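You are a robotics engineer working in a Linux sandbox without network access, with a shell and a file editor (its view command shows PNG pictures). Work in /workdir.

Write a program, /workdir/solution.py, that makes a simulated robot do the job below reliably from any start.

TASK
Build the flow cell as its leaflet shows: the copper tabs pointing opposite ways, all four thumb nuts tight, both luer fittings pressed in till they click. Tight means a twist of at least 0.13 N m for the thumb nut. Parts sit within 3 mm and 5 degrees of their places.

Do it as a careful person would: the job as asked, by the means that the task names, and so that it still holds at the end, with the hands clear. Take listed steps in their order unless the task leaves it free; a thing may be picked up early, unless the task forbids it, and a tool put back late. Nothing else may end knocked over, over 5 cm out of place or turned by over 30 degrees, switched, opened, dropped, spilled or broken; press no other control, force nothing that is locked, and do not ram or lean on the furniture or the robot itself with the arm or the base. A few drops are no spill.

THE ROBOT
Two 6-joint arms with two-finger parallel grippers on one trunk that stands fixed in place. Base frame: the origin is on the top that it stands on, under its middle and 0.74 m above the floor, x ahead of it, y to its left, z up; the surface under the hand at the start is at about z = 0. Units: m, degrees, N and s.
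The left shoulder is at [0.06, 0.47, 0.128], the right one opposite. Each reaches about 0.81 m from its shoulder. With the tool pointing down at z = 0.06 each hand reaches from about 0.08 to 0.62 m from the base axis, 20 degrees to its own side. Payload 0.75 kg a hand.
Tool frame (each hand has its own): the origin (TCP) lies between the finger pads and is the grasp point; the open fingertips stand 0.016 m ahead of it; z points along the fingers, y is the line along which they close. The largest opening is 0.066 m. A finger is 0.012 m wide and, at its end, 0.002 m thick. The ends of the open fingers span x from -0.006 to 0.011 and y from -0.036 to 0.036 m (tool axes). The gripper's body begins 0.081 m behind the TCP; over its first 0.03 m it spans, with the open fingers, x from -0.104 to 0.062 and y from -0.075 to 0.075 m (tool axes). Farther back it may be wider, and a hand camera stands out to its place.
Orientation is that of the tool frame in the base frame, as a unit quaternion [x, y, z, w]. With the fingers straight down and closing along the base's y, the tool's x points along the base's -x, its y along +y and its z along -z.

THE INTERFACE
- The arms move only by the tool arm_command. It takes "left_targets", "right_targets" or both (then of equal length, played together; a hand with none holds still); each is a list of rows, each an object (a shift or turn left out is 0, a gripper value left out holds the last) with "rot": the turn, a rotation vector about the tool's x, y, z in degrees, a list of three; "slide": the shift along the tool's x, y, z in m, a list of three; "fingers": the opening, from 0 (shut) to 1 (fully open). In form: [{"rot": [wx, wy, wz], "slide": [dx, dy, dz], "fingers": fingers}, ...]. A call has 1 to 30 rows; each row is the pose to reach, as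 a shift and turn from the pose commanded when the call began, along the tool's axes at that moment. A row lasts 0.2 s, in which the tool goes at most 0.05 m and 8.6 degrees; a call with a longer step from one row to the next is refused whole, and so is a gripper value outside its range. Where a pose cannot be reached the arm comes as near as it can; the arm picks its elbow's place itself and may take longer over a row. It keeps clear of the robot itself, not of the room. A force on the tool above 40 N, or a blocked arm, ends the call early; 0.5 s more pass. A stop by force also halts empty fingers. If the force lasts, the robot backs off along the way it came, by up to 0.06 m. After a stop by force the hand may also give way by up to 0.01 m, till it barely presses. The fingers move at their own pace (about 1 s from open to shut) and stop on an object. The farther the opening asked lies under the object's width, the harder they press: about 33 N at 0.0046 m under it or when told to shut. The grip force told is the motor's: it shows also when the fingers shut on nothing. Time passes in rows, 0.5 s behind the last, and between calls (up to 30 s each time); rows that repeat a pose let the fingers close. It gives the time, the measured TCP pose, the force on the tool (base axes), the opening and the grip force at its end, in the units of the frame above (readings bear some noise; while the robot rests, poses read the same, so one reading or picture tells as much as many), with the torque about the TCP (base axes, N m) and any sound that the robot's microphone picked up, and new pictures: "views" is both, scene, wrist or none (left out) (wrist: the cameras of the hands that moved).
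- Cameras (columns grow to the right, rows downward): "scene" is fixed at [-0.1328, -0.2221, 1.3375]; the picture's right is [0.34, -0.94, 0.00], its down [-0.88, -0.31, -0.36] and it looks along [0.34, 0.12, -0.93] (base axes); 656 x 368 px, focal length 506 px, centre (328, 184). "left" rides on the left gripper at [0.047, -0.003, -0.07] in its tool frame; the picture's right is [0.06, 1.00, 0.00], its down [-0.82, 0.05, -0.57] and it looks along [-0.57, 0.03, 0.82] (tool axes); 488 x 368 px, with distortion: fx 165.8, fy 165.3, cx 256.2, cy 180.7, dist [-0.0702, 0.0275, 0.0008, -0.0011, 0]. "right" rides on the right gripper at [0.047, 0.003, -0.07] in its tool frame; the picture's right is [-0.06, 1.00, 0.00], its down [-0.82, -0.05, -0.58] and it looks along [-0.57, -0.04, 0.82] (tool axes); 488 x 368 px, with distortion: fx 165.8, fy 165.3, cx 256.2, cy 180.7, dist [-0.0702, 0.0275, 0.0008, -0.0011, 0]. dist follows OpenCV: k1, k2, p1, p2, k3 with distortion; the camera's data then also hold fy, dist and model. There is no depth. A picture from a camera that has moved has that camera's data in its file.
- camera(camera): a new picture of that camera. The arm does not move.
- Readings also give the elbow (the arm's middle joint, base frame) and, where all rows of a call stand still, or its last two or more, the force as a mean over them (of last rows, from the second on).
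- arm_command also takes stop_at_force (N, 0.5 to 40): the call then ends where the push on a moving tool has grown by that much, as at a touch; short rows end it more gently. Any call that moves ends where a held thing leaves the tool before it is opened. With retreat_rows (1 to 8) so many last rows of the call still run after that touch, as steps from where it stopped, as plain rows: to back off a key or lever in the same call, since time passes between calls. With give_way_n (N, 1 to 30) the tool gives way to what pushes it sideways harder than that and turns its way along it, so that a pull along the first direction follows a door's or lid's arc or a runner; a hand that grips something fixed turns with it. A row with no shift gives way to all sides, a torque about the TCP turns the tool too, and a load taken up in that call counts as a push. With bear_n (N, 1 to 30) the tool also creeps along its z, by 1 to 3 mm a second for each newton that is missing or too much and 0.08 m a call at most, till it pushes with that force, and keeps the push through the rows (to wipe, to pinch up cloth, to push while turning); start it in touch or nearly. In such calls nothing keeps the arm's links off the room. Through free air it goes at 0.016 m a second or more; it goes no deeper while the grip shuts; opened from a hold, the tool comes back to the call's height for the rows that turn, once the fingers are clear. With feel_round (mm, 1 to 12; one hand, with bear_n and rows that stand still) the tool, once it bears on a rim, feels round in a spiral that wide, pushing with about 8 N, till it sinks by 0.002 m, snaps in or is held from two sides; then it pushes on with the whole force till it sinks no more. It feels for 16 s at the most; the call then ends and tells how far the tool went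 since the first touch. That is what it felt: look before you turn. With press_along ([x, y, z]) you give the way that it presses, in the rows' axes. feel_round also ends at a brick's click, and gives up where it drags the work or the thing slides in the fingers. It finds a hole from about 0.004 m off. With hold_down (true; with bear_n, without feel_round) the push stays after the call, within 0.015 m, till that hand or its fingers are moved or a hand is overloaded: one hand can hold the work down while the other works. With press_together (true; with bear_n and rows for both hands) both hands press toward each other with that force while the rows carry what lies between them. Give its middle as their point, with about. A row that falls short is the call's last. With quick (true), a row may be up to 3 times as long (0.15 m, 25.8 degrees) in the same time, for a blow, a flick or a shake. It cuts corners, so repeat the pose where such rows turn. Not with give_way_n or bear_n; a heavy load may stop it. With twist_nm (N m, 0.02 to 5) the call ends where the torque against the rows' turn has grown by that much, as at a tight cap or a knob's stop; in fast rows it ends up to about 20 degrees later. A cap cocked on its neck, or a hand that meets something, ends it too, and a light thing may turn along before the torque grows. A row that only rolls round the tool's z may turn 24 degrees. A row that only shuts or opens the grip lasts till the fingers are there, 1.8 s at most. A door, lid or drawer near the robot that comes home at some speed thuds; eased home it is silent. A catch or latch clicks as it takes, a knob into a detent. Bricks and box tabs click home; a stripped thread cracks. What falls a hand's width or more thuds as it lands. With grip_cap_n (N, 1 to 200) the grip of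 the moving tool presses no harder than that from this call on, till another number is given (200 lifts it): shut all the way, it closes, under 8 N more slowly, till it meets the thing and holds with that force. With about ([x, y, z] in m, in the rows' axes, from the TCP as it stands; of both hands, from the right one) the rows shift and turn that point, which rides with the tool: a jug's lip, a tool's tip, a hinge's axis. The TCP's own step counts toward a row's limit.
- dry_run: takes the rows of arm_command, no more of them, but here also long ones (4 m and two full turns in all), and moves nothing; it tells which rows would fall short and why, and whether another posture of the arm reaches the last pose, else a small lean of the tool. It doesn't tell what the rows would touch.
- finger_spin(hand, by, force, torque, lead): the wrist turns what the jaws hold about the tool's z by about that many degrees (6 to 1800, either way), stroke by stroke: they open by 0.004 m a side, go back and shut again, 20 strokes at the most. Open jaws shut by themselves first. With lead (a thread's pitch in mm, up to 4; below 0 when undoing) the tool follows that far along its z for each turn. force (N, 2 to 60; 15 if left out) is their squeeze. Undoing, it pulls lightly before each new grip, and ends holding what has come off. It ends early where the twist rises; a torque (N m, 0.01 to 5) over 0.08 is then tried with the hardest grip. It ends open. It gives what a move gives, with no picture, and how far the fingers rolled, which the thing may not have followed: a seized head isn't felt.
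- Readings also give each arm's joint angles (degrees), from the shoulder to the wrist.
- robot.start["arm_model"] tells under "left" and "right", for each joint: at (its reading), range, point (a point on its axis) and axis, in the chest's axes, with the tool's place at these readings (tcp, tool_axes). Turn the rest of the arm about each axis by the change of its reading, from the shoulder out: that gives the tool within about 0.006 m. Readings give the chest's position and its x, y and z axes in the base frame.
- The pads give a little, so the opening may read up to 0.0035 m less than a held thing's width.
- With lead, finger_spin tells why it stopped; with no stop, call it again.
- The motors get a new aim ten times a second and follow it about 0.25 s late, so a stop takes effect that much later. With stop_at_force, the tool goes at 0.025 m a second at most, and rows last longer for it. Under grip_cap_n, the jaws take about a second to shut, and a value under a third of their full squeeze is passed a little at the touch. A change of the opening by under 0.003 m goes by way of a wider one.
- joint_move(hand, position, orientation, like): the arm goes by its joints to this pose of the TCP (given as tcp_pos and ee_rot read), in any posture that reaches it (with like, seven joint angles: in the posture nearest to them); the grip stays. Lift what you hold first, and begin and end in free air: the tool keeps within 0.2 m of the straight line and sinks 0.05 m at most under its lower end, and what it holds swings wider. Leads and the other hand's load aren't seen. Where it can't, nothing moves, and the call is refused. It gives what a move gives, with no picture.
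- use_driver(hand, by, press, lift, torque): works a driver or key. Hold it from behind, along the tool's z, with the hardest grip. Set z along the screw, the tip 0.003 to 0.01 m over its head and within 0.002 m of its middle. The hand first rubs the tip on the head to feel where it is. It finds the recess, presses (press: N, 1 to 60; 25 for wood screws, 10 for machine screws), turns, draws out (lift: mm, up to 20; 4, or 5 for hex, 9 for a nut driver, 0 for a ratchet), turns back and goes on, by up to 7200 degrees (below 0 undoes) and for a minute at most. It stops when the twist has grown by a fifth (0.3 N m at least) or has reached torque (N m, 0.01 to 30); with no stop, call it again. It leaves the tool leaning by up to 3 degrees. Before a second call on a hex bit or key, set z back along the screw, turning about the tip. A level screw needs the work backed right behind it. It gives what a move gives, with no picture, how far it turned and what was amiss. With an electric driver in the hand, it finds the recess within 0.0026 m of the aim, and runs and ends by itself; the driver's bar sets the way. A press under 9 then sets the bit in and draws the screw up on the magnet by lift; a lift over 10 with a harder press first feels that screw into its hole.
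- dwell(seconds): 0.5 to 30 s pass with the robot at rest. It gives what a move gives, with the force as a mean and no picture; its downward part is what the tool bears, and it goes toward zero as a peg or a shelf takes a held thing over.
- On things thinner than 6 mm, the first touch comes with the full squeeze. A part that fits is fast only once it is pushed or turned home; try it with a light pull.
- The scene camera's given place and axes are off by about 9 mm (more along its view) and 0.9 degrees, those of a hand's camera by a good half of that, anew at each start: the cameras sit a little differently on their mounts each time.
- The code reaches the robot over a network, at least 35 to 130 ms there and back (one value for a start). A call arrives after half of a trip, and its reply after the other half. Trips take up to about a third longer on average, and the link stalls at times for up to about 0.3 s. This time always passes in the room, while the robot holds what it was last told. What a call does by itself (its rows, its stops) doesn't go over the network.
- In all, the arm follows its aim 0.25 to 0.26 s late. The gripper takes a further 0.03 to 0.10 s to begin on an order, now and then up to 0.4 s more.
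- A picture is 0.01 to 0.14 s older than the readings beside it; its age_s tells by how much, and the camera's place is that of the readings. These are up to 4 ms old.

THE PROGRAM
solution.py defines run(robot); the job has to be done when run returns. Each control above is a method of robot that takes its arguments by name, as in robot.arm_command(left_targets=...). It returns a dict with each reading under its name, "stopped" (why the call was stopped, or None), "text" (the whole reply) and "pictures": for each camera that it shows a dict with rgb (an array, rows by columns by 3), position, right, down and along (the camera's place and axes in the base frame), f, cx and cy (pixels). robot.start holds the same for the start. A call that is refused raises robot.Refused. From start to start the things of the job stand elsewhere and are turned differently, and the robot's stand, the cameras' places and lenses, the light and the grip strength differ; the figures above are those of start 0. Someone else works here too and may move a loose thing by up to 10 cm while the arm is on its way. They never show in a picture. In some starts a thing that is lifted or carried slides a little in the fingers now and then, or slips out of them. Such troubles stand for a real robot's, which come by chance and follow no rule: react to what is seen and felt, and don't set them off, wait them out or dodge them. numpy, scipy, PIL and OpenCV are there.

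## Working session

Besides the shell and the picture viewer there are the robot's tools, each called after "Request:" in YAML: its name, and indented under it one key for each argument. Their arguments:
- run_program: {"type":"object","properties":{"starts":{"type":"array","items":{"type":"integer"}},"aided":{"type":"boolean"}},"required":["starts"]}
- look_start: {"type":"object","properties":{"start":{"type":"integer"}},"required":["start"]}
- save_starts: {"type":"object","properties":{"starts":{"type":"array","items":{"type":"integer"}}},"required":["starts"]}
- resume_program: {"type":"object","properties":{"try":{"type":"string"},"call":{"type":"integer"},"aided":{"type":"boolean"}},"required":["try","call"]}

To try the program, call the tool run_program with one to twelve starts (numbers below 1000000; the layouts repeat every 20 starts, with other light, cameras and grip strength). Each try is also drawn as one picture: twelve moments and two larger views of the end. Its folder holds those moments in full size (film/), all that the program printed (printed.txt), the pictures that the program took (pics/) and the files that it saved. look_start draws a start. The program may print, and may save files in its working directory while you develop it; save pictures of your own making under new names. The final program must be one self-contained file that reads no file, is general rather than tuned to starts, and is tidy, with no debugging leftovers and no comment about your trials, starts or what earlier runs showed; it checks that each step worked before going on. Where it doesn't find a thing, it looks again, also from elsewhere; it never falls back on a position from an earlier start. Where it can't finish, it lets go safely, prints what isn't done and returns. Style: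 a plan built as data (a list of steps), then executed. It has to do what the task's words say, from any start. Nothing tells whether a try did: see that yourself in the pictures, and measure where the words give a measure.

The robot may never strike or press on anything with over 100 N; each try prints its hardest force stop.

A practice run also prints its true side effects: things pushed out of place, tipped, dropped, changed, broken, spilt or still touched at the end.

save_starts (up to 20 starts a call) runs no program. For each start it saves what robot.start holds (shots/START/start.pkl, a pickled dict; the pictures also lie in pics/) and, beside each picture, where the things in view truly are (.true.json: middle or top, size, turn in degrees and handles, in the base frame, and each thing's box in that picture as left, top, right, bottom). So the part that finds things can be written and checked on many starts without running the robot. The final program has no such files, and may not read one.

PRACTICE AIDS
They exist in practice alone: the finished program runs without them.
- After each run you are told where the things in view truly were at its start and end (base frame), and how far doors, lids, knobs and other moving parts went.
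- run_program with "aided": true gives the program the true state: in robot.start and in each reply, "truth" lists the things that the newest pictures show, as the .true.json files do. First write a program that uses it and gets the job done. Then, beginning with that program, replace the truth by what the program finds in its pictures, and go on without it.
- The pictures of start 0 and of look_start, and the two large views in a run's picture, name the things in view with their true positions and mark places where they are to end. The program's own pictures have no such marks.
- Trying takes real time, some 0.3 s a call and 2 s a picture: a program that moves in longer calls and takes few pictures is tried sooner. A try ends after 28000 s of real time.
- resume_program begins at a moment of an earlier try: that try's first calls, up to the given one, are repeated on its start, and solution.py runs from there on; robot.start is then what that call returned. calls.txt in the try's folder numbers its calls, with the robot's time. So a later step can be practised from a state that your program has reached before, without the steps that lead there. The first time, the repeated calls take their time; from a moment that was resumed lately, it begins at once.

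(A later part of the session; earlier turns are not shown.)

```bash
cd /workdir && wc -l src/*.py && cat src/a_head.py src/b_shapes.py
```

```text
  110 src/a_head.py
  320 src/b_shapes.py
  278 src/c_view.py
  395 src/d_arm.py
  628 src/f_skills.py
   56 src/g_plan.py
 1787 total
"""Builds the flow cell of the leaflet with two soft arms, guided by their hand cameras.

Lengths are in metres and poses are 4 x 4 matrices in the base frame. The frame of a
part lies in the middle of its underside, with x along its long side.
"""
from dataclasses import dataclass, field
from functools import cached_property
from itertools import islice

import cv2
import numpy as np
from scipy.spatial.transform import Rotation

MM = 0.001


class Trouble(Exception):
    """A step did not work out as it should."""


class Dropped(Trouble):
    """The part has left the fingers."""


class Missing(Trouble):
    """The part that the step before has fitted is not there."""


# ---------------------------------------------------------------- geometry

def frame(position=(0, 0, 0), rotation=None):
    pose = np.eye(4)
    pose[:3, 3] = position
    if rotation is not None:
        pose[:3, :3] = rotation
    return pose


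def twist(step):
    """The pose given by a shift and a rotation vector."""
    return frame(step[:3], cv2.Rodrigues(np.array(step[3:], float))[0])


def untwist(pose):
    return np.r_[pose[:3, 3], Rotation.from_matrix(pose[:3, :3]).as_rotvec()]


def level(position, yaw=0.0):
    """An upright pose, turned by yaw degrees."""
    return twist([*position, 0, 0, np.radians(yaw)])


def pointing_down(position, yaw=0.0, tilt=0.0):
    """A tool pose; with tilt, the fingers point forward and the camera comes lower."""
    return level(position, yaw) @ twist([0, 0, 0, 0, np.radians(180 - tilt), 0])


def inverse(pose):
    return frame(-pose[:3, :3].T @ pose[:3, 3], pose[:3, :3].T)


def apply(pose, points):
    return np.asarray(points) @ pose[:3, :3].T + pose[:3, 3]


def raised(pose, height):
    return frame((0, 0, height)) @ pose


def at_height(pose, z):
    return raised(pose, z - pose[2, 3])


def heading(pose):
    """The yaw of a part or of the tool in degrees, read off its y axis."""
    return np.degrees(np.arctan2(-pose[0, 1], pose[1, 1]))


def lean(pose):
    """The angle between a pose's z axis and the vertical, in degrees."""
    return np.degrees(np.arccos(np.clip(pose[2, 2], -1, 1)))


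def tilt_of(tool):
    """How far the fingers point forward from straight down, in degrees."""
    x, _, z = (level((0, 0, 0), -heading(tool)) @ tool)[:3, 2]
    return np.degrees(np.arctan2(x, -z))


def wrap(angle, period=360):
    return (angle + period / 2) % period - period / 2


def apart(a, b):
    """The distance between two poses along the table."""
    return np.hypot(*(a[:2, 3] - b[:2, 3]))


def between(a, b, share):
    return a @ twist(untwist(inverse(a) @ b) * share)


def unit(vectors):
    return vectors / (np.linalg.norm(vectors, axis=-1, keepdims=True) + 1e-12)


def ramp(value, low, high):
    """Zero at low, one at high."""
    return np.clip((value - low) / (high - low), 0, 1)


# ---------------------------------------------------------------- the parts' shapes

PLATE = np.array([45, 29]) * MM
WINDOW = np.array([22, 14]) * MM
FELT = np.array([21.1, 13.2]) * MM
SLAB = np.array([62, 46]) * MM
SLAB_TOP, FLOOR_TOP, ROD_TOP = 12 * MM, 24 * MM, 82 * MM
RODS = np.array([(36, 21), (-36, -21), (36, -21), (-36, 21)]) * MM
PORTS = np.array([(13, 0), (-13, 0)]) * MM
REST_HEIGHT = 15 * MM
NUT_RADIUS = 10.2 * MM
LUER_RADIUS, LUER_STEM, LUER_SHOULDER = 6.2 * MM, 8 * MM, 23 * MM
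HEIGHT = {"copper": 2 * MM, "graphite": 5 * MM, "gasket": 1.8 * MM, "frame": 8 * MM,
          "membrane": 1.5 * MM, "end plate": 10 * MM, "felt": 7 * MM, "nut": 16 * MM,
          "luer": 30 * MM, "lying luer": 2 * LUER_RADIUS}
PLATES = ("copper", "graphite", "gasket", "frame", "membrane", "end plate")
ROUND = ("nut", "luer")
FLAT = (*PLATES, "felt")
LUERS = ("luer", "lying luer")
HUES = {**dict.fromkeys(LUERS, -24), "gasket": 9, "copper": 38, "nut": 72, "membrane": 73}
DARKNESS = {"graphite": -0.4, "felt": -0.4, "cell": -0.75}
SHINY = ("copper", "nut")
GRIP_WIDTH = {**dict.fromkeys(PLATES, 2 * PLATE[1]), "felt": 2 * FELT[1],
              "nut": 2 * NUT_RADIUS, **dict.fromkeys(LUERS, 2 * LUER_RADIUS)}
ON_ITS_SIDE = twist([15.3 * MM, 0, LUER_RADIUS, 0, -np.pi / 2, 0])


def name_of(kind):
    """The kind under which a part is searched for."""
    return "luer" if kind in LUERS else kind


def segment(a, b, count, weight=1.0):
    """Edge samples along a line: rows of point, tangent, weight and polarity.

    The polarity is 1 where the picture must be darker on the left-hand side, else 0.
    """
    a, b = np.array(a, float), np.array(b, float)
    share = (np.arange(count)[:, None] + 0.5) / count
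    return np.c_[a + share * (b - a), np.tile((*unit(b - a), weight, 0), (count, 1))]


def circle(middle, z, radius, count, weight=1.0):
    angle = np.arange(count) * 2 * np.pi / count
    c, s = np.cos(angle), np.sin(angle)
    return np.c_[middle[0] + radius * c, middle[1] + radius * s, np.full(count, z),
                 -s, c, 0 * c, np.full(count, weight), 0 * c]


def weighted(edges, factor):
    return edges * (1, 1, 1, 1, 1, 1, factor, 1)


def placed(pose, edges):
    return np.c_[apply(pose, edges[:, :3]), edges[:, 3:6] @ pose[:3, :3].T, edges[:, 6:]]


def dark_inside(edges):
    return np.c_[edges[:, :7], np.ones(len(edges))]


def rectangle(half, z, weight=1.0, x=0.0):
    corners = np.array([(1, -1), (1, 1), (-1, 1), (-1, -1), (1, -1)]) * half + (x, 0)
    sides = []
    for a, b in zip(corners, corners[1:]):
        trim = 2.5 * MM * unit(b - a)
        count = int(np.linalg.norm(b - a) / (3 * MM))
        sides.append(segment((*(a + trim), z), (*(b - trim), z), count, weight))
    return np.vstack(sides)


def block(half, bottom, top, eye, aloft=False):
    """The edges of a block that show from the eye; a wall seen edge-on blurs its rim.

    The foot of a wall is lost in its shadow, unless the block is aloft.
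    """
    rim = rectangle(half, top)
    sight = eye - rim[:, :3]
    facing = sight[:, 0] * rim[:, 4] - sight[:, 1] * rim[:, 3]
    wall = (top - bottom) * facing / (sight ** 2).sum(1)
    if aloft:
        rim[wall > 0, 2] = bottom
        return rim
    rim[(wall > 0.003) & (wall < 0.018), 6] = 0.15
    return np.vstack([rim, rectangle(half, bottom, 0.2)[wall >= 0.018]])


def barrel(middle, radius, bottom, top, eye, count, weight=1.0):
    """The two outlines of an upright cylinder's wall."""
    sight = eye[:2] - middle
    near = min(radius / (np.linalg.norm(sight) + 1e-9), 1.0)
    toward = unit(sight)
    across = np.array([-toward[1], toward[0]]) * np.sqrt(1 - near ** 2)
    feet = [middle + radius * (near * toward + side * across) for side in (1, -1)]
    weight *= np.linalg.norm(sight) > max(1.5 * radius, 0.2 * abs(eye[2] - top))
    return np.vstack([segment((*foot, bottom), (*foot, top), count, weight) for foot in feet])


def near_arc(radius, z, eye, count, weight=1.0):
    """The part of a cylinder's rim that lies toward the eye."""
    rim = circle((0, 0), z, radius, count, weight)
    sight = unit(eye - rim[:, :3])
    return rim[(sight[:, :2] * rim[:, :2]).sum(1) > 0.15 * radius]


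def top_face(kind):
    """The edges on the upper side of a part."""
    z = HEIGHT[kind]
    if kind == "nut":
        return np.vstack([circle((0, 0), z, NUT_RADIUS, 36), circle((0, 0), z, 2.6 * MM, 14)])
    if kind == "luer":
        return circle((0, 0), LUER_SHOULDER, LUER_RADIUS, 24)
    if kind == "lying luer":
        return lying_luer_edges(np.array([0, 0, 1.0]))
    if kind == "felt":
        return rectangle(FELT, z)
    return np.vstack([rectangle(PLATE, z), markings(kind)])


def markings(kind):
    """The holes, the window and the tab of a plate."""
    z = HEIGHT[kind]
    edges = [circle(rod, z, 3 * MM, 12) for rod in RODS]
    if kind in ("gasket", "frame"):
        edges.append(rectangle(WINDOW, z))
    elif kind != "membrane":
        edges += [circle(port, z, 1.9 * MM, 8) for port in PORTS]
    return np.vstack(edges + [tab_edges()] * (kind == "copper"))


def tab_edges():
    tab = rectangle(np.array([10, 8]) * MM, HEIGHT["copper"], x=55 * MM)
    return np.vstack([tab[tab[:, 0] > 46 * MM], circle((57.5 * MM, 0), HEIGHT["copper"], 2 * MM, 8)])


def inset(kind, points):
    """How far points lie inside a part's outline as seen from above; below zero outside."""
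    def box(half, x=0.0):
        return (half - np.abs(points - (x, 0))).min(-1)

    if kind in ROUND:
        return GRIP_WIDTH[kind] / 2 - np.linalg.norm(points, axis=-1)
    if kind == "felt":
        return box(FELT)
    if kind == "lying luer":
        return np.maximum(box((7.5 * MM, LUER_RADIUS)), box((15 * MM, 2 * MM)))
    if kind == "cell":
        return np.minimum(box(SLAB), -box(PLATE + 2 * MM))
    if kind == "copper":
        return np.maximum(box(PLATE), box(np.array([20, 8]) * MM, 45 * MM))
    return np.minimum(box(PLATE), -box(WINDOW)) if kind in ("gasket", "frame") else box(PLATE)


def hidden(points, eye, pose, half):
    """Which points a box hides from the eye."""
    local = inverse(pose)
    start = apply(local, points)
    way = apply(local, eye) - start
    way[np.abs(way) < 1e-9] = 1e-9
    ends = np.stack([(-half - start) / way, (half - start) / way])
    enter, leave = ends.min(0).max(1), ends.max(0).min(1)
    return (enter < leave) & (leave > 0) & (enter < 1)


def solid(half, bottom, top, middle=(0, 0)):
    """A box as its pose and half sizes."""
    return frame((*middle, (bottom + top) / 2)), np.r_[half, (top - bottom) / 2]


def unhidden(edges, eye, boxes):
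    for pose, half in boxes:
        edges = edges[~hidden(edges[:, :3], eye, pose, half)]
    return edges


def luer_edges(eye, aloft):
    middle, top, thin = np.zeros(2), HEIGHT["luer"], np.full(2, 2.4 * MM)
    stem = np.vstack([near_arc(1.8 * MM, 0, eye, 14), barrel(middle, 1.8 * MM, 0, LUER_STEM, eye, 6)])
    stem = unhidden(stem, eye, [solid(np.full(2, LUER_RADIUS), LUER_STEM - 0.5 * MM, top)])
    foot = near_arc(LUER_RADIUS, LUER_STEM, eye, 24)
    rim = unhidden(top_face("luer"), eye, [solid(thin, LUER_SHOULDER, top)])
    return np.vstack([weighted(stem, 1 if aloft else 0.3), foot, rim,
                      barrel(middle, LUER_RADIUS, LUER_STEM, LUER_SHOULDER, eye, 8),
                      barrel(middle, 2.1 * MM, LUER_SHOULDER + 1 * MM, top - 1 * MM, eye, 3, 0.7),
                      circle(middle, top, 2.1 * MM, 10, 0.5)])


def lying_luer_edges(eye):
    """The outline of a luer on its side, with its stem toward x."""
    eye, middle = apply(inverse(ON_ITS_SIDE), eye), np.zeros(2)
    steps = np.array([(2, 0.6, 8), (6.2, 8, 22.6), (2.1, 22.6, 30)]) * MM
    edges = np.vstack([shape for radius, bottom, top in steps for shape in (
        barrel(middle, radius, bottom, top, eye, int((top - bottom) / (1.4 * MM))),
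        *(circle(middle, z, radius, int(radius / (0.25 * MM)), 0.6) for z in (bottom, top)))])
    rays = edges[:, None, :3] + unit(eye - edges[:, :3])[:, None] * np.arange(-25, 25, 0.5)[:, None] * MM
    out, z = np.linalg.norm(rays[..., :2], axis=2), rays[..., 2]
    for radius, bottom, top in steps - np.array([0.3, -0.2, 0.2]) * MM:
        edges[((out < radius) & (z > bottom) & (z < top)).any(1), 6] = 0
    return placed(ON_ITS_SIDE, edges[edges[:, 6] > 0])


@dataclass(eq=False)
class Part:
    kind: str
    pose: np.ndarray
    score: float = 1.0

    def faces(self):
        """Flat outlines by which to search for the part."""
        return [top_face(self.kind)]

    def edges(self, eye, aloft=False):
        """The edges that show from an eye point, both in the part's frame."""
        top = HEIGHT[self.kind]
        if self.kind == "nut":
            return np.vstack([top_face("nut"), near_arc(NUT_RADIUS, 4 * MM, eye, 36, 0.2),
                              barrel(np.zeros(2), NUT_RADIUS, 5 * MM, top, eye, 4, 0.5)])
        if self.kind == "luer":
            return luer_edges(eye, aloft)
        if self.kind == "lying luer":
            return lying_luer_edges(eye)
        if self.kind == "felt":
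            return block(FELT, 0, top, eye, aloft)
        edges = block(PLATE, 0, top, eye, aloft)
        if self.kind == "copper":
            edges = edges[(edges[:, 0] < 44 * MM) | (np.abs(edges[:, 1]) > 9 * MM)]
        return np.vstack([edges, markings(self.kind)])

    def outline(self, eye):
        """The edges that show while the part is in the fingers."""
        return self.edges(eye, aloft=True)

    def boxes(self):
        """Boxes that hold the part, in its frame."""
        halves = {"nut": (NUT_RADIUS, NUT_RADIUS), "luer": (LUER_RADIUS, LUER_RADIUS),
                  "lying luer": (15 * MM, LUER_RADIUS), "felt": FELT}
        top = HEIGHT[self.kind]
        boxes = [solid(np.add(halves.get(self.kind, PLATE), 1 * MM), 0, top)]
        if self.kind == "copper":
            boxes.append(solid(np.array([11, 9]) * MM, 0, top, (55 * MM, 0)))
        return boxes


@dataclass(eq=False)
class Cell(Part):
    """The base with all that has been fitted on it; their poses are in the base's frame."""
    fitted: list = field(default_factory=list)

    def plates(self):
        return [part for part in self.fitted if part.kind in PLATES]

    def top(self):
        return FLOOR_TOP + sum(HEIGHT[plate.kind] for plate in self.plates())

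    def faces(self):
        return [rectangle(SLAB, SLAB_TOP), rectangle(PLATE, self.top())]

    def rods(self):
        return [solid(np.full(2, 3 * MM), self.top(), ROD_TOP, rod) for rod in RODS]

    def boxes(self):
        return [solid(SLAB, 0, SLAB_TOP), solid(PLATE, SLAB_TOP, self.top()), *self.rods(),
                *self.fittings()]

    def fittings(self):
        """Boxes round what stands out of the stack: tabs, nuts and luers."""
        return [(part.pose @ pose, half) for part in self.fitted
                for pose, half in part.boxes()[part.kind in FLAT:]]

    def edges(self, eye):
        """The plates have play on the rods, so their edges count for less than the base's."""
        top, plates = self.top(), self.plates()
        slab = unhidden(dark_inside(block(SLAB, 0, SLAB_TOP, eye)), eye,
                        [solid(PLATE + 1.5 * MM, SLAB_TOP, top)])
        face = block(PLATE, SLAB_TOP, top, eye)
        if plates:
            face = weighted(np.vstack([face, placed(plates[-1].pose, markings(plates[-1].kind))]), 0.35)
        edges = [unhidden(np.vstack([slab, face]), eye, self.rods() + self.fittings())]
        edges += [placed(part.pose, weighted(top_face("nut"), 0.5))
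                  for part in self.fitted if part.kind == "nut"]
        if top < ROD_TOP - 20 * MM:
            edges += [barrel(rod, 2.5 * MM, top + 3 * MM, ROD_TOP - 5 * MM, eye,
                             int((ROD_TOP - top) / (6 * MM)), 0.7) for rod in RODS]
        return np.vstack(edges)


FINGERTIP = 16 * MM
FULL_OPENING = 66 * MM


def finger_edges(opening):
    """The fingers' outlines in the tool frame, each with the finger on its left-hand side."""
    lines = [((-2.71, 0.34, 12.3), (-18.72, 4.79, -31.7), 30), ((7.7, 0, 16), (-0.3, 0, 16), 6),
             ((12.9, 11.53, -6.7), (9.22, 2.96, 12.3), 20)]
    edges = []
    for side in (1, -1):
        for a, b, count in lines:
            ends = (np.array([a, b]) * MM + (0, opening / 2, 0)) * (1, side, 1)
            edges.append(segment(*ends[::side], count))
    return dark_inside(np.vstack(edges))


def finger_outlines(opening):
    outline = np.array([(-30, 7, -58), (-18.7, 4.3, -31.7), (-2.2, -0.7, 16.5), (9.2, -0.7, 17),
                        (14, 12, -6.7), (26, 26, -25), (33, 70, -40), (0, 90, -65)]) * MM
    return [(outline + (0, opening / 2, 0)) * (1, side, 1) for side in (1, -1)]


def hand_points():
    """Points on the hand's body and round its camera, in the tool frame."""
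    body = np.meshgrid(np.linspace(-104, 62, 9), np.linspace(-75, 75, 9), (-81, -140))
    camera = np.meshgrid((27, 47, 67), (-20, 0, 20), (-55,))
    return np.vstack([np.reshape(grid, (3, -1)).T for grid in (body, camera)]) * MM


def gap(points, pose, half):
    """How far the nearest of some points is from a box."""
    return np.linalg.norm(np.maximum(np.abs(apply(inverse(pose), points)) - half, 0), axis=1).min()
```

```bash
cd /workdir && cat src/c_view.py
```

```text
# ---------------------------------------------------------------- pictures

FAINT, PLAIN = 0.25, 0.5


@dataclass
class Fit:
    """Where a shape lies before a camera, the share of it in sight, and the share borne out."""
    pose: np.ndarray
    information: np.ndarray
    shown: float
    support: float


class View:
    """One picture with its lens, and what stands in the way in it."""

    def __init__(self, picture):
        self.rgb = np.asarray(picture["rgb"])[..., :3]
        self.image = cv2.GaussianBlur(self.rgb.astype(np.float32), (0, 0), 0.6)
        axes = np.column_stack([picture["right"], picture["down"], picture["along"]])
        self.pose = frame(picture["position"], Rotation.from_matrix(axes).as_matrix())
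        self.focal = np.array([picture["f"], picture.get("fy", picture["f"])])
        self.centre = np.array([picture["cx"], picture["cy"]])
        self.lens = np.array(picture.get("dist", np.zeros(5)), float)
        self.clear = np.zeros(self.rgb.shape[:2], np.float32)
        self.clear[3:-3, 3:-3] = 1
        self.covers = []

    def pixels(self, points):
        """Projects points that are given in the camera's frame."""
        depth = np.maximum(points[..., 2], 0.1 * np.abs(points[..., :2]).max(-1) + 1e-4)
        x, y = points[..., 0] / depth, points[..., 1] / depth
        k1, k2, p1, p2, k3 = self.lens
        r = x * x + y * y
        gain = 1 + r * (k1 + r * (k2 + r * k3))
        bent = [x * gain + 2 * p1 * x * y + p2 * (r + 2 * x * x),
                y * gain + 2 * p2 * x * y + p1 * (r + 2 * y * y)]
        return np.stack(bent, -1) * self.focal + self.centre

    @staticmethod
    def lookup(image, pixels, how=cv2.INTER_LINEAR):
        pixels = np.clip(pixels, -100, 2000).astype(np.float32)
        return cv2.remap(image, pixels[..., 0], pixels[..., 1], how)

    def block_out(self, outline):
        """Marks a polygon, given in the camera's frame, as hiding what is behind it."""
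        rim = np.vstack([np.linspace(a, b, 6) for a, b in zip(outline, np.roll(outline, -1, 0))])
        cv2.fillPoly(self.clear, [np.clip(self.pixels(rim), -3000, 3000).astype(np.int32)], 0)

    def cover(self, pose, boxes, margin=0.0):
        """Marks boxes, given in the frame of a pose, as hiding what is in and behind them."""
        self.covers += [(inverse(self.pose) @ pose @ middle, half + margin) for middle, half in boxes]

    def shows(self, points):
        """Which of the points, in the camera's frame, are in plain sight."""
        flat = points.reshape(-1, 3)
        seen = self.lookup(self.clear, self.pixels(points)).ravel() > 0.99
        for pose, half in self.covers:
            seen &= ~hidden(flat, np.zeros(3), pose, half)
        return seen.reshape(points.shape[:-1])

    def trace(self, pose, edges, reach):
        """Looks across each edge sample for the picture's edge: its place, normal and clarity."""
        pixels = self.pixels(apply(pose, edges[:, :3]))
        along = unit(self.pixels(apply(pose, edges[:, :3] + 1e-4 * edges[:, 3:6])) - pixels)
        normal = np.c_[along[:, 1], -along[:, 0]]
        steps = np.arange(-reach - 1, reach + 1.01, 0.5)
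        profile = self.lookup(self.image, pixels[:, None] + steps[:, None] * normal[:, None],
                              cv2.INTER_CUBIC)
        change = profile[:, 2:] - profile[:, :-2]
        grey = change.mean(2)
        slope = np.sqrt(grey ** 2 + 4 * change.var(2)) * (grey * edges[:, 7:] <= 0)
        peak = (slope[:, 1:-1] >= slope[:, :-2]) & (slope[:, 1:-1] > slope[:, 2:])
        merit = peak * np.sqrt(slope[:, 1:-1]) * np.exp(-0.5 * (steps[2:-2] / reach) ** 2)
        rows, best = np.arange(len(edges)), merit.argmax(1) + 1
        before, at, after = (slope[rows, best + i] for i in (-1, 0, 1))
        shift = np.clip(0.25 * (before - after) / np.minimum(before - 2 * at + after, -1e-6), -1, 1)
        contrast = at / (profile[rows, best + 1].mean(1) + 40)
        clarity = np.clip((contrast - 0.015) / 0.035, 0, 1) * peak.any(1)
        return pixels + (steps[best + 1] + shift)[:, None] * normal, normal, clarity

    def fit(self, pose, shape, spread, reaches=(5, 4, 3, 2, 1.5), start=None):
        """Lays a shape's edges on the picture's, near a pose known with the covariance spread."""
        first, prior = pose, np.linalg.inv(spread)
        pose = pose if start is None else start
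        nudges = [twist(step) for step in np.eye(6) * 1e-5]
        for reach in reaches:
            edges = shape(inverse(pose)[:3, 3])
            whole = edges[:, 6].sum()
            edges = edges[self.shows(apply(pose, edges[None, :, :3]))[0] & (edges[:, 6] > 0)]
            if len(edges) < 8:
                return Fit(first, np.zeros((6, 6)), 0.0, 0.0)
            found, normal, clarity = self.trace(pose, edges, reach)
            for width in (0.6, 0.35, 0.35):
                poses = [pose] + [pose @ nudge for nudge in nudges]
                pixels = self.pixels(np.stack([apply(each, edges[:, :3]) for each in poses]))
                misses = ((pixels - found) * normal).sum(2)
                miss, slope = misses[0], (misses[1:] - misses[0]).T / 1e-5
                weight = edges[:, 6] * clarity / (1 + (miss / (width * reach)) ** 2) ** 2
                weight /= 0.2 + 0.004 * weight.sum()
                information = slope.T @ (slope * weight[:, None])
                pull = slope.T @ (weight * miss) + prior @ untwist(inverse(first) @ pose)
                pose = pose @ twist(-np.linalg.solve(information + prior, pull))
        support = np.average(clarity * (np.abs(miss) < 0.9), weights=edges[:, 6])
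        return Fit(pose, information, edges[:, 6].sum() / whole, support)

    def grope(self, pose, shape, spread, samples=1500, count=4):
        """Like fit, for a first pose that may be far off: tries the best of many poses round it."""
        steps = 1.3 * np.random.default_rng(0).multivariate_normal(np.zeros(6), spread, samples)
        poses = np.array([pose @ twist(step) for step in steps])
        edges = shape(inverse(pose)[:3, 3])
        edges = edges[edges[:, 6] > 0.3]
        points = edges[:, :3] @ poses[:, :3, :3].transpose(0, 2, 1) + poses[:, None, :3, 3]
        pixels = self.pixels(points)
        along = self.pixels(points + 1e-4 * edges[:, 3:6] @ poses[:, :3, :3].transpose(0, 2, 1))
        x, y = np.moveaxis(unit(along - pixels), -1, 0)
        field = self.lookup(cv2.GaussianBlur(edge_directions(self.image), (0, 0), 1.2), pixels)
        seen = self.lookup(self.clear, pixels)
        agreement = (field[..., 0] * (y * y - x * x) - field[..., 1] * 2 * x * y) * seen
        scores = agreement.sum(1) / (seen.sum(1) + 0.2 * len(edges))
        starts = [pose, *poses[np.argsort(-scores)[:count]]]

        def merit(fit):
            step = untwist(inverse(pose) @ fit.pose)
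            return fit.support * np.sqrt(fit.shown) - 0.008 * step @ np.linalg.solve(spread, step)

        return max((self.fit(pose, shape, spread, start=start) for start in starts), key=merit)

    def tab_is_opposite(self, pose):
        """Whether a copper plate's tab shows at the other end than its pose has it."""
        here, there = (self.fit(end, lambda eye: tab_edges(), spread_of(0.3, 0.3), (2, 1.5))
                       for end in (pose, pose @ level((0, 0, 0), 180)))
        return (there.support - 0.5) * there.shown > (here.support - 0.5) * here.shown

    def shows_bore(self, pose):
        """Whether a lying luer has the dark bore of its barb at the end toward minus x."""
        face = pose @ frame((-14.7 * MM, 0, LUER_RADIUS))
        ring = circle((0, 0), 0, 1.8 * MM, 8)[:, None, (2, 0, 1)]
        spots = np.stack(np.meshgrid(0, *[np.linspace(-1.2, 1.2, 7) * MM] * 2), -1).reshape(1, -1, 3)
        middle, rim = (self.lookup(self.image[..., 0], self.pixels(apply(face, points)))
                       for points in (spots, spots + ring))
        log("   bore", (middle / np.sort(rim, 0)[1]).min())  #dev
        return (middle / np.sort(rim, 0)[1]).min() < 0.85

    def silhouette(self, pose, edges, shifts):
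        """How well edges part a dark shape from a lighter ground, for each shift of the camera."""
        points = apply(pose, edges[:, :3]) - shifts[:, None]
        pixels = self.pixels(points)
        along = unit(self.pixels(points + 1e-4 * edges[:, 3:6] @ pose[:3, :3].T) - pixels)
        aside = 2.5 * np.stack([-along[..., 1], along[..., 0]], -1)
        light = cv2.GaussianBlur(np.log(self.image.max(2) + 30), (0, 0), 1.2)
        contrast = self.lookup(light, pixels + aside) - self.lookup(light, pixels - aside)
        return np.clip(contrast, -1, 1).mean(1)

    @cached_property
    def tones(self):
        """Lightness, redness and yellowness as logarithms, against the picture's plain grey."""
        logs = np.log(self.image + 4)
        light = logs.mean(2)
        plain = (np.ptp(logs, axis=2) < 0.25) & (self.clear > 0)
        logs -= np.median(logs[plain & (light >= np.percentile(light[plain], 35))], 0)
        return np.dstack([logs.mean(2), logs[..., 0] - logs[..., 1], logs[..., 1] - logs[..., 2]])

    def paint(self, kind):
        """How well each pixel has the colour of a kind of part, from zero to one."""
        light, red, yellow = np.moveaxis(self.tones, -1, 0)
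        strength = np.hypot(red, yellow)
        if kind not in HUES:
            dark = DARKNESS.get(kind)
            shade = ramp(light, dark + 0.25, dark) if dark else ramp(light, -0.4, -0.1)
            return (shade * ramp(strength, 0.19, 0.1)).astype(np.float32)
        off = np.abs(wrap(np.degrees(np.arctan2(yellow, red)) - HUES[kind]))
        paint = ramp(off, 22, 11) * ramp(strength, 0.1, 0.3)
        glare = ramp(self.image[..., 0] / self.image[..., 0].max(), 0.93, 0.97) * ramp(light, 0.1, 0.2)
        return np.maximum(paint, 0.8 * glare * (kind in SHINY)).astype(np.float32)

    def from_above(self, ground, z, size, grain):
        """Where a grid on the plane z of a frame lies in the picture, and where it is clear."""
        x, y = np.meshgrid(*(np.arange(-half, half + 1) * grain for half in size))
        points = apply(inverse(self.pose) @ ground, np.dstack([x, y, np.full_like(x, z)]))
        return self.pixels(points), cv2.erode(self.shows(points).astype(np.float32), np.ones((3, 3)))

    def match(self, part, ground, span, grain, count):
        """The poses round ground at which a part's outline and colour match best: (score, pose)."""
        faces = part.faces()
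        radius = max(np.hypot(*face[:, :2].T).max() for face in faces)
        margin = int((radius + 0.009) / grain) + 1
        size = np.round(np.broadcast_to(span, 2) / grain).astype(int)
        grids = [self.from_above(ground, face[0, 2], size + margin, grain) for face in faces]
        fields = [edge_directions(self.lookup(self.image, pixels)) * clear[..., None] for pixels, clear in grids]
        paint = (self.lookup(self.paint(part.kind), grids[0][0]) - 0.5) * grids[0][1]
        window = np.dstack(np.meshgrid(*[np.arange(-margin, margin + 1) * grain] * 2))
        symmetry = 1 if part.kind in ROUND else 360 if part.kind == "copper" else 180
        yaws = np.linspace(0, symmetry, int(np.radians(symmetry) * radius / (2.4 * grain)) + 1, endpoint=False)
        whole, scores = sum(len(face) for face in faces), []
        for yaw in yaws:
            turn, total, seen = level((0, 0, 0), yaw), 0, 0
            for face, directions, (_, clear) in zip(faces, fields, grids):
                column, row = (np.round(apply(turn, face[:, :3])[:, :2] / grain).astype(int) + margin).T
                x, y = apply(turn, face[:, 3:6])[:, :2].T
                stencil = np.zeros((*window.shape[:2], 3))
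                np.add.at(stencil, (row, column), np.c_[y * y - x * x, -2 * x * y, x * x + y * y])
                total = total + correlate(directions, stencil[..., :2])
                seen = seen + correlate(clear, stencil[..., 2])
            colour = correlate(paint, colour_stencil(part.kind, window @ turn[:2, :2]))
            scores.append((total / np.maximum(0.75 * seen + 0.25 * whole, 0.5 * whole) + colour) / 2)
        best, turns, found = np.max(scores, 0), np.argmax(scores, 0), []
        for _ in range(count):
            row, column = np.unravel_index(best.argmax(), best.shape)
            place = (np.array([column, row]) - size) * grain
            found.append((best[row, column], ground @ level((*place, 0), yaws[turns[row, column]])))
            cv2.circle(best, (int(column), int(row)), int(max(0.6 * radius, 0.02) / grain), -1, -1)
        return found

    def clutter(self, kind, pose):
        """How unlike bare ground the surroundings of a part are: near one in the leaflet's drawings."""
        pixels, clear = self.from_above(pose, 0.016, (48, 36), 1.7 * MM)
        depth = inset(kind, np.dstack(np.mgrid[-36:37, -48:49][::-1]) * 1.7 * MM)
        ring = (depth < -9 * MM) & (depth > -30 * MM) & (clear > 0)
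        if not ring.any():
            return 1.0
        edges = np.linalg.norm(edge_directions(self.lookup(self.image, pixels)), axis=2)
        return ramp(np.median(edges[ring]), 0.03, 0.2)

    def recognise(self, kind, middle, span, grain):
        """The parts of a kind round a place, best first.

        Flat ones must outmatch all other kinds; small ones are easily mistaken, so they must match better.
        """
        found = []
        for rival in FLAT if kind in FLAT else [kind]:
            ground, small = level((*middle, REST_HEIGHT * (rival in FLAT))), rival not in PLATES
            for score, pose in self.match(Part(rival, ground), ground, span, grain * (1 - 0.45 * small), 6):
                found.append(Part(rival, pose, score - (small and 0.15 + 0.3 * self.clutter(rival, pose))))
        kept = []
        for part in sorted(found, key=lambda part: -part.score):
            if kind in ROUND or all(apart(part.pose, other.pose) > 0.045 for other in kept):
                kept.append(part)
        return [part for part in kept if part.kind == kind and part.score > FAINT]

    def stance(self, luer):
        """A luer that was taken for standing: as it is, or lying if that fits the picture better."""
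        lying = Part("lying luer", luer.pose)
        lying.pose = self.match(lying, luer.pose, 0.02, 1.4 * MM, 1)[0][1]
        stands, lies = (self.grope(inverse(self.pose) @ part.pose, part.edges, LOOSELY).support
                        for part in (luer, lying))
        log("   stance", round(stands, 2), round(lies, 2))  #dev
        return lying if lies > stands + 0.04 else luer


def colour_stencil(kind, points):
    """Weights that ask for a part's colour inside its outline, and for none round it."""
    depth = inset(kind, points)
    inside, outside = 1.0 * (depth > 1.2 * MM), 1.0 * ((depth < -3 * MM) & (depth > -9 * MM))
    middle = 1 + 3 * (np.abs(points) < WINDOW).all(-1) * (kind in PLATES)
    return inside * middle / (inside * middle).sum() - outside * middle / (outside * middle).sum()


def correlate(image, stencil):
    return cv2.matchTemplate(image.astype(np.float32), stencil.astype(np.float32), cv2.TM_CCORR)


def edge_directions(image):
    """For each pixel the doubled angle of the edge there, as a vector of length up to one."""
    grey = image.mean(2, keepdims=True)
    image = (grey + 2 * (image - grey)) / (cv2.blur(grey, (3, 3))[..., None] + 40)
    gx, gy = cv2.Sobel(image, -1, 1, 0) / 8, cv2.Sobel(image, -1, 0, 1) / 8
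    xx, yy, xy = (gx * gx).mean(2), (gy * gy).mean(2), (gx * gy).mean(2)
    return cv2.GaussianBlur(np.dstack([xx - yy, 2 * xy]) / (xx + yy + 0.0008)[..., None], (0, 0), 0.7)


def spread_of(shifts, turns):
    """A covariance of poses from standard deviations in mm and degrees."""
    shifts, turns = np.broadcast_to(shifts, 3), np.broadcast_to(turns, 3)
    return np.diag(np.r_[shifts * MM, np.radians(turns)] ** 2)
```

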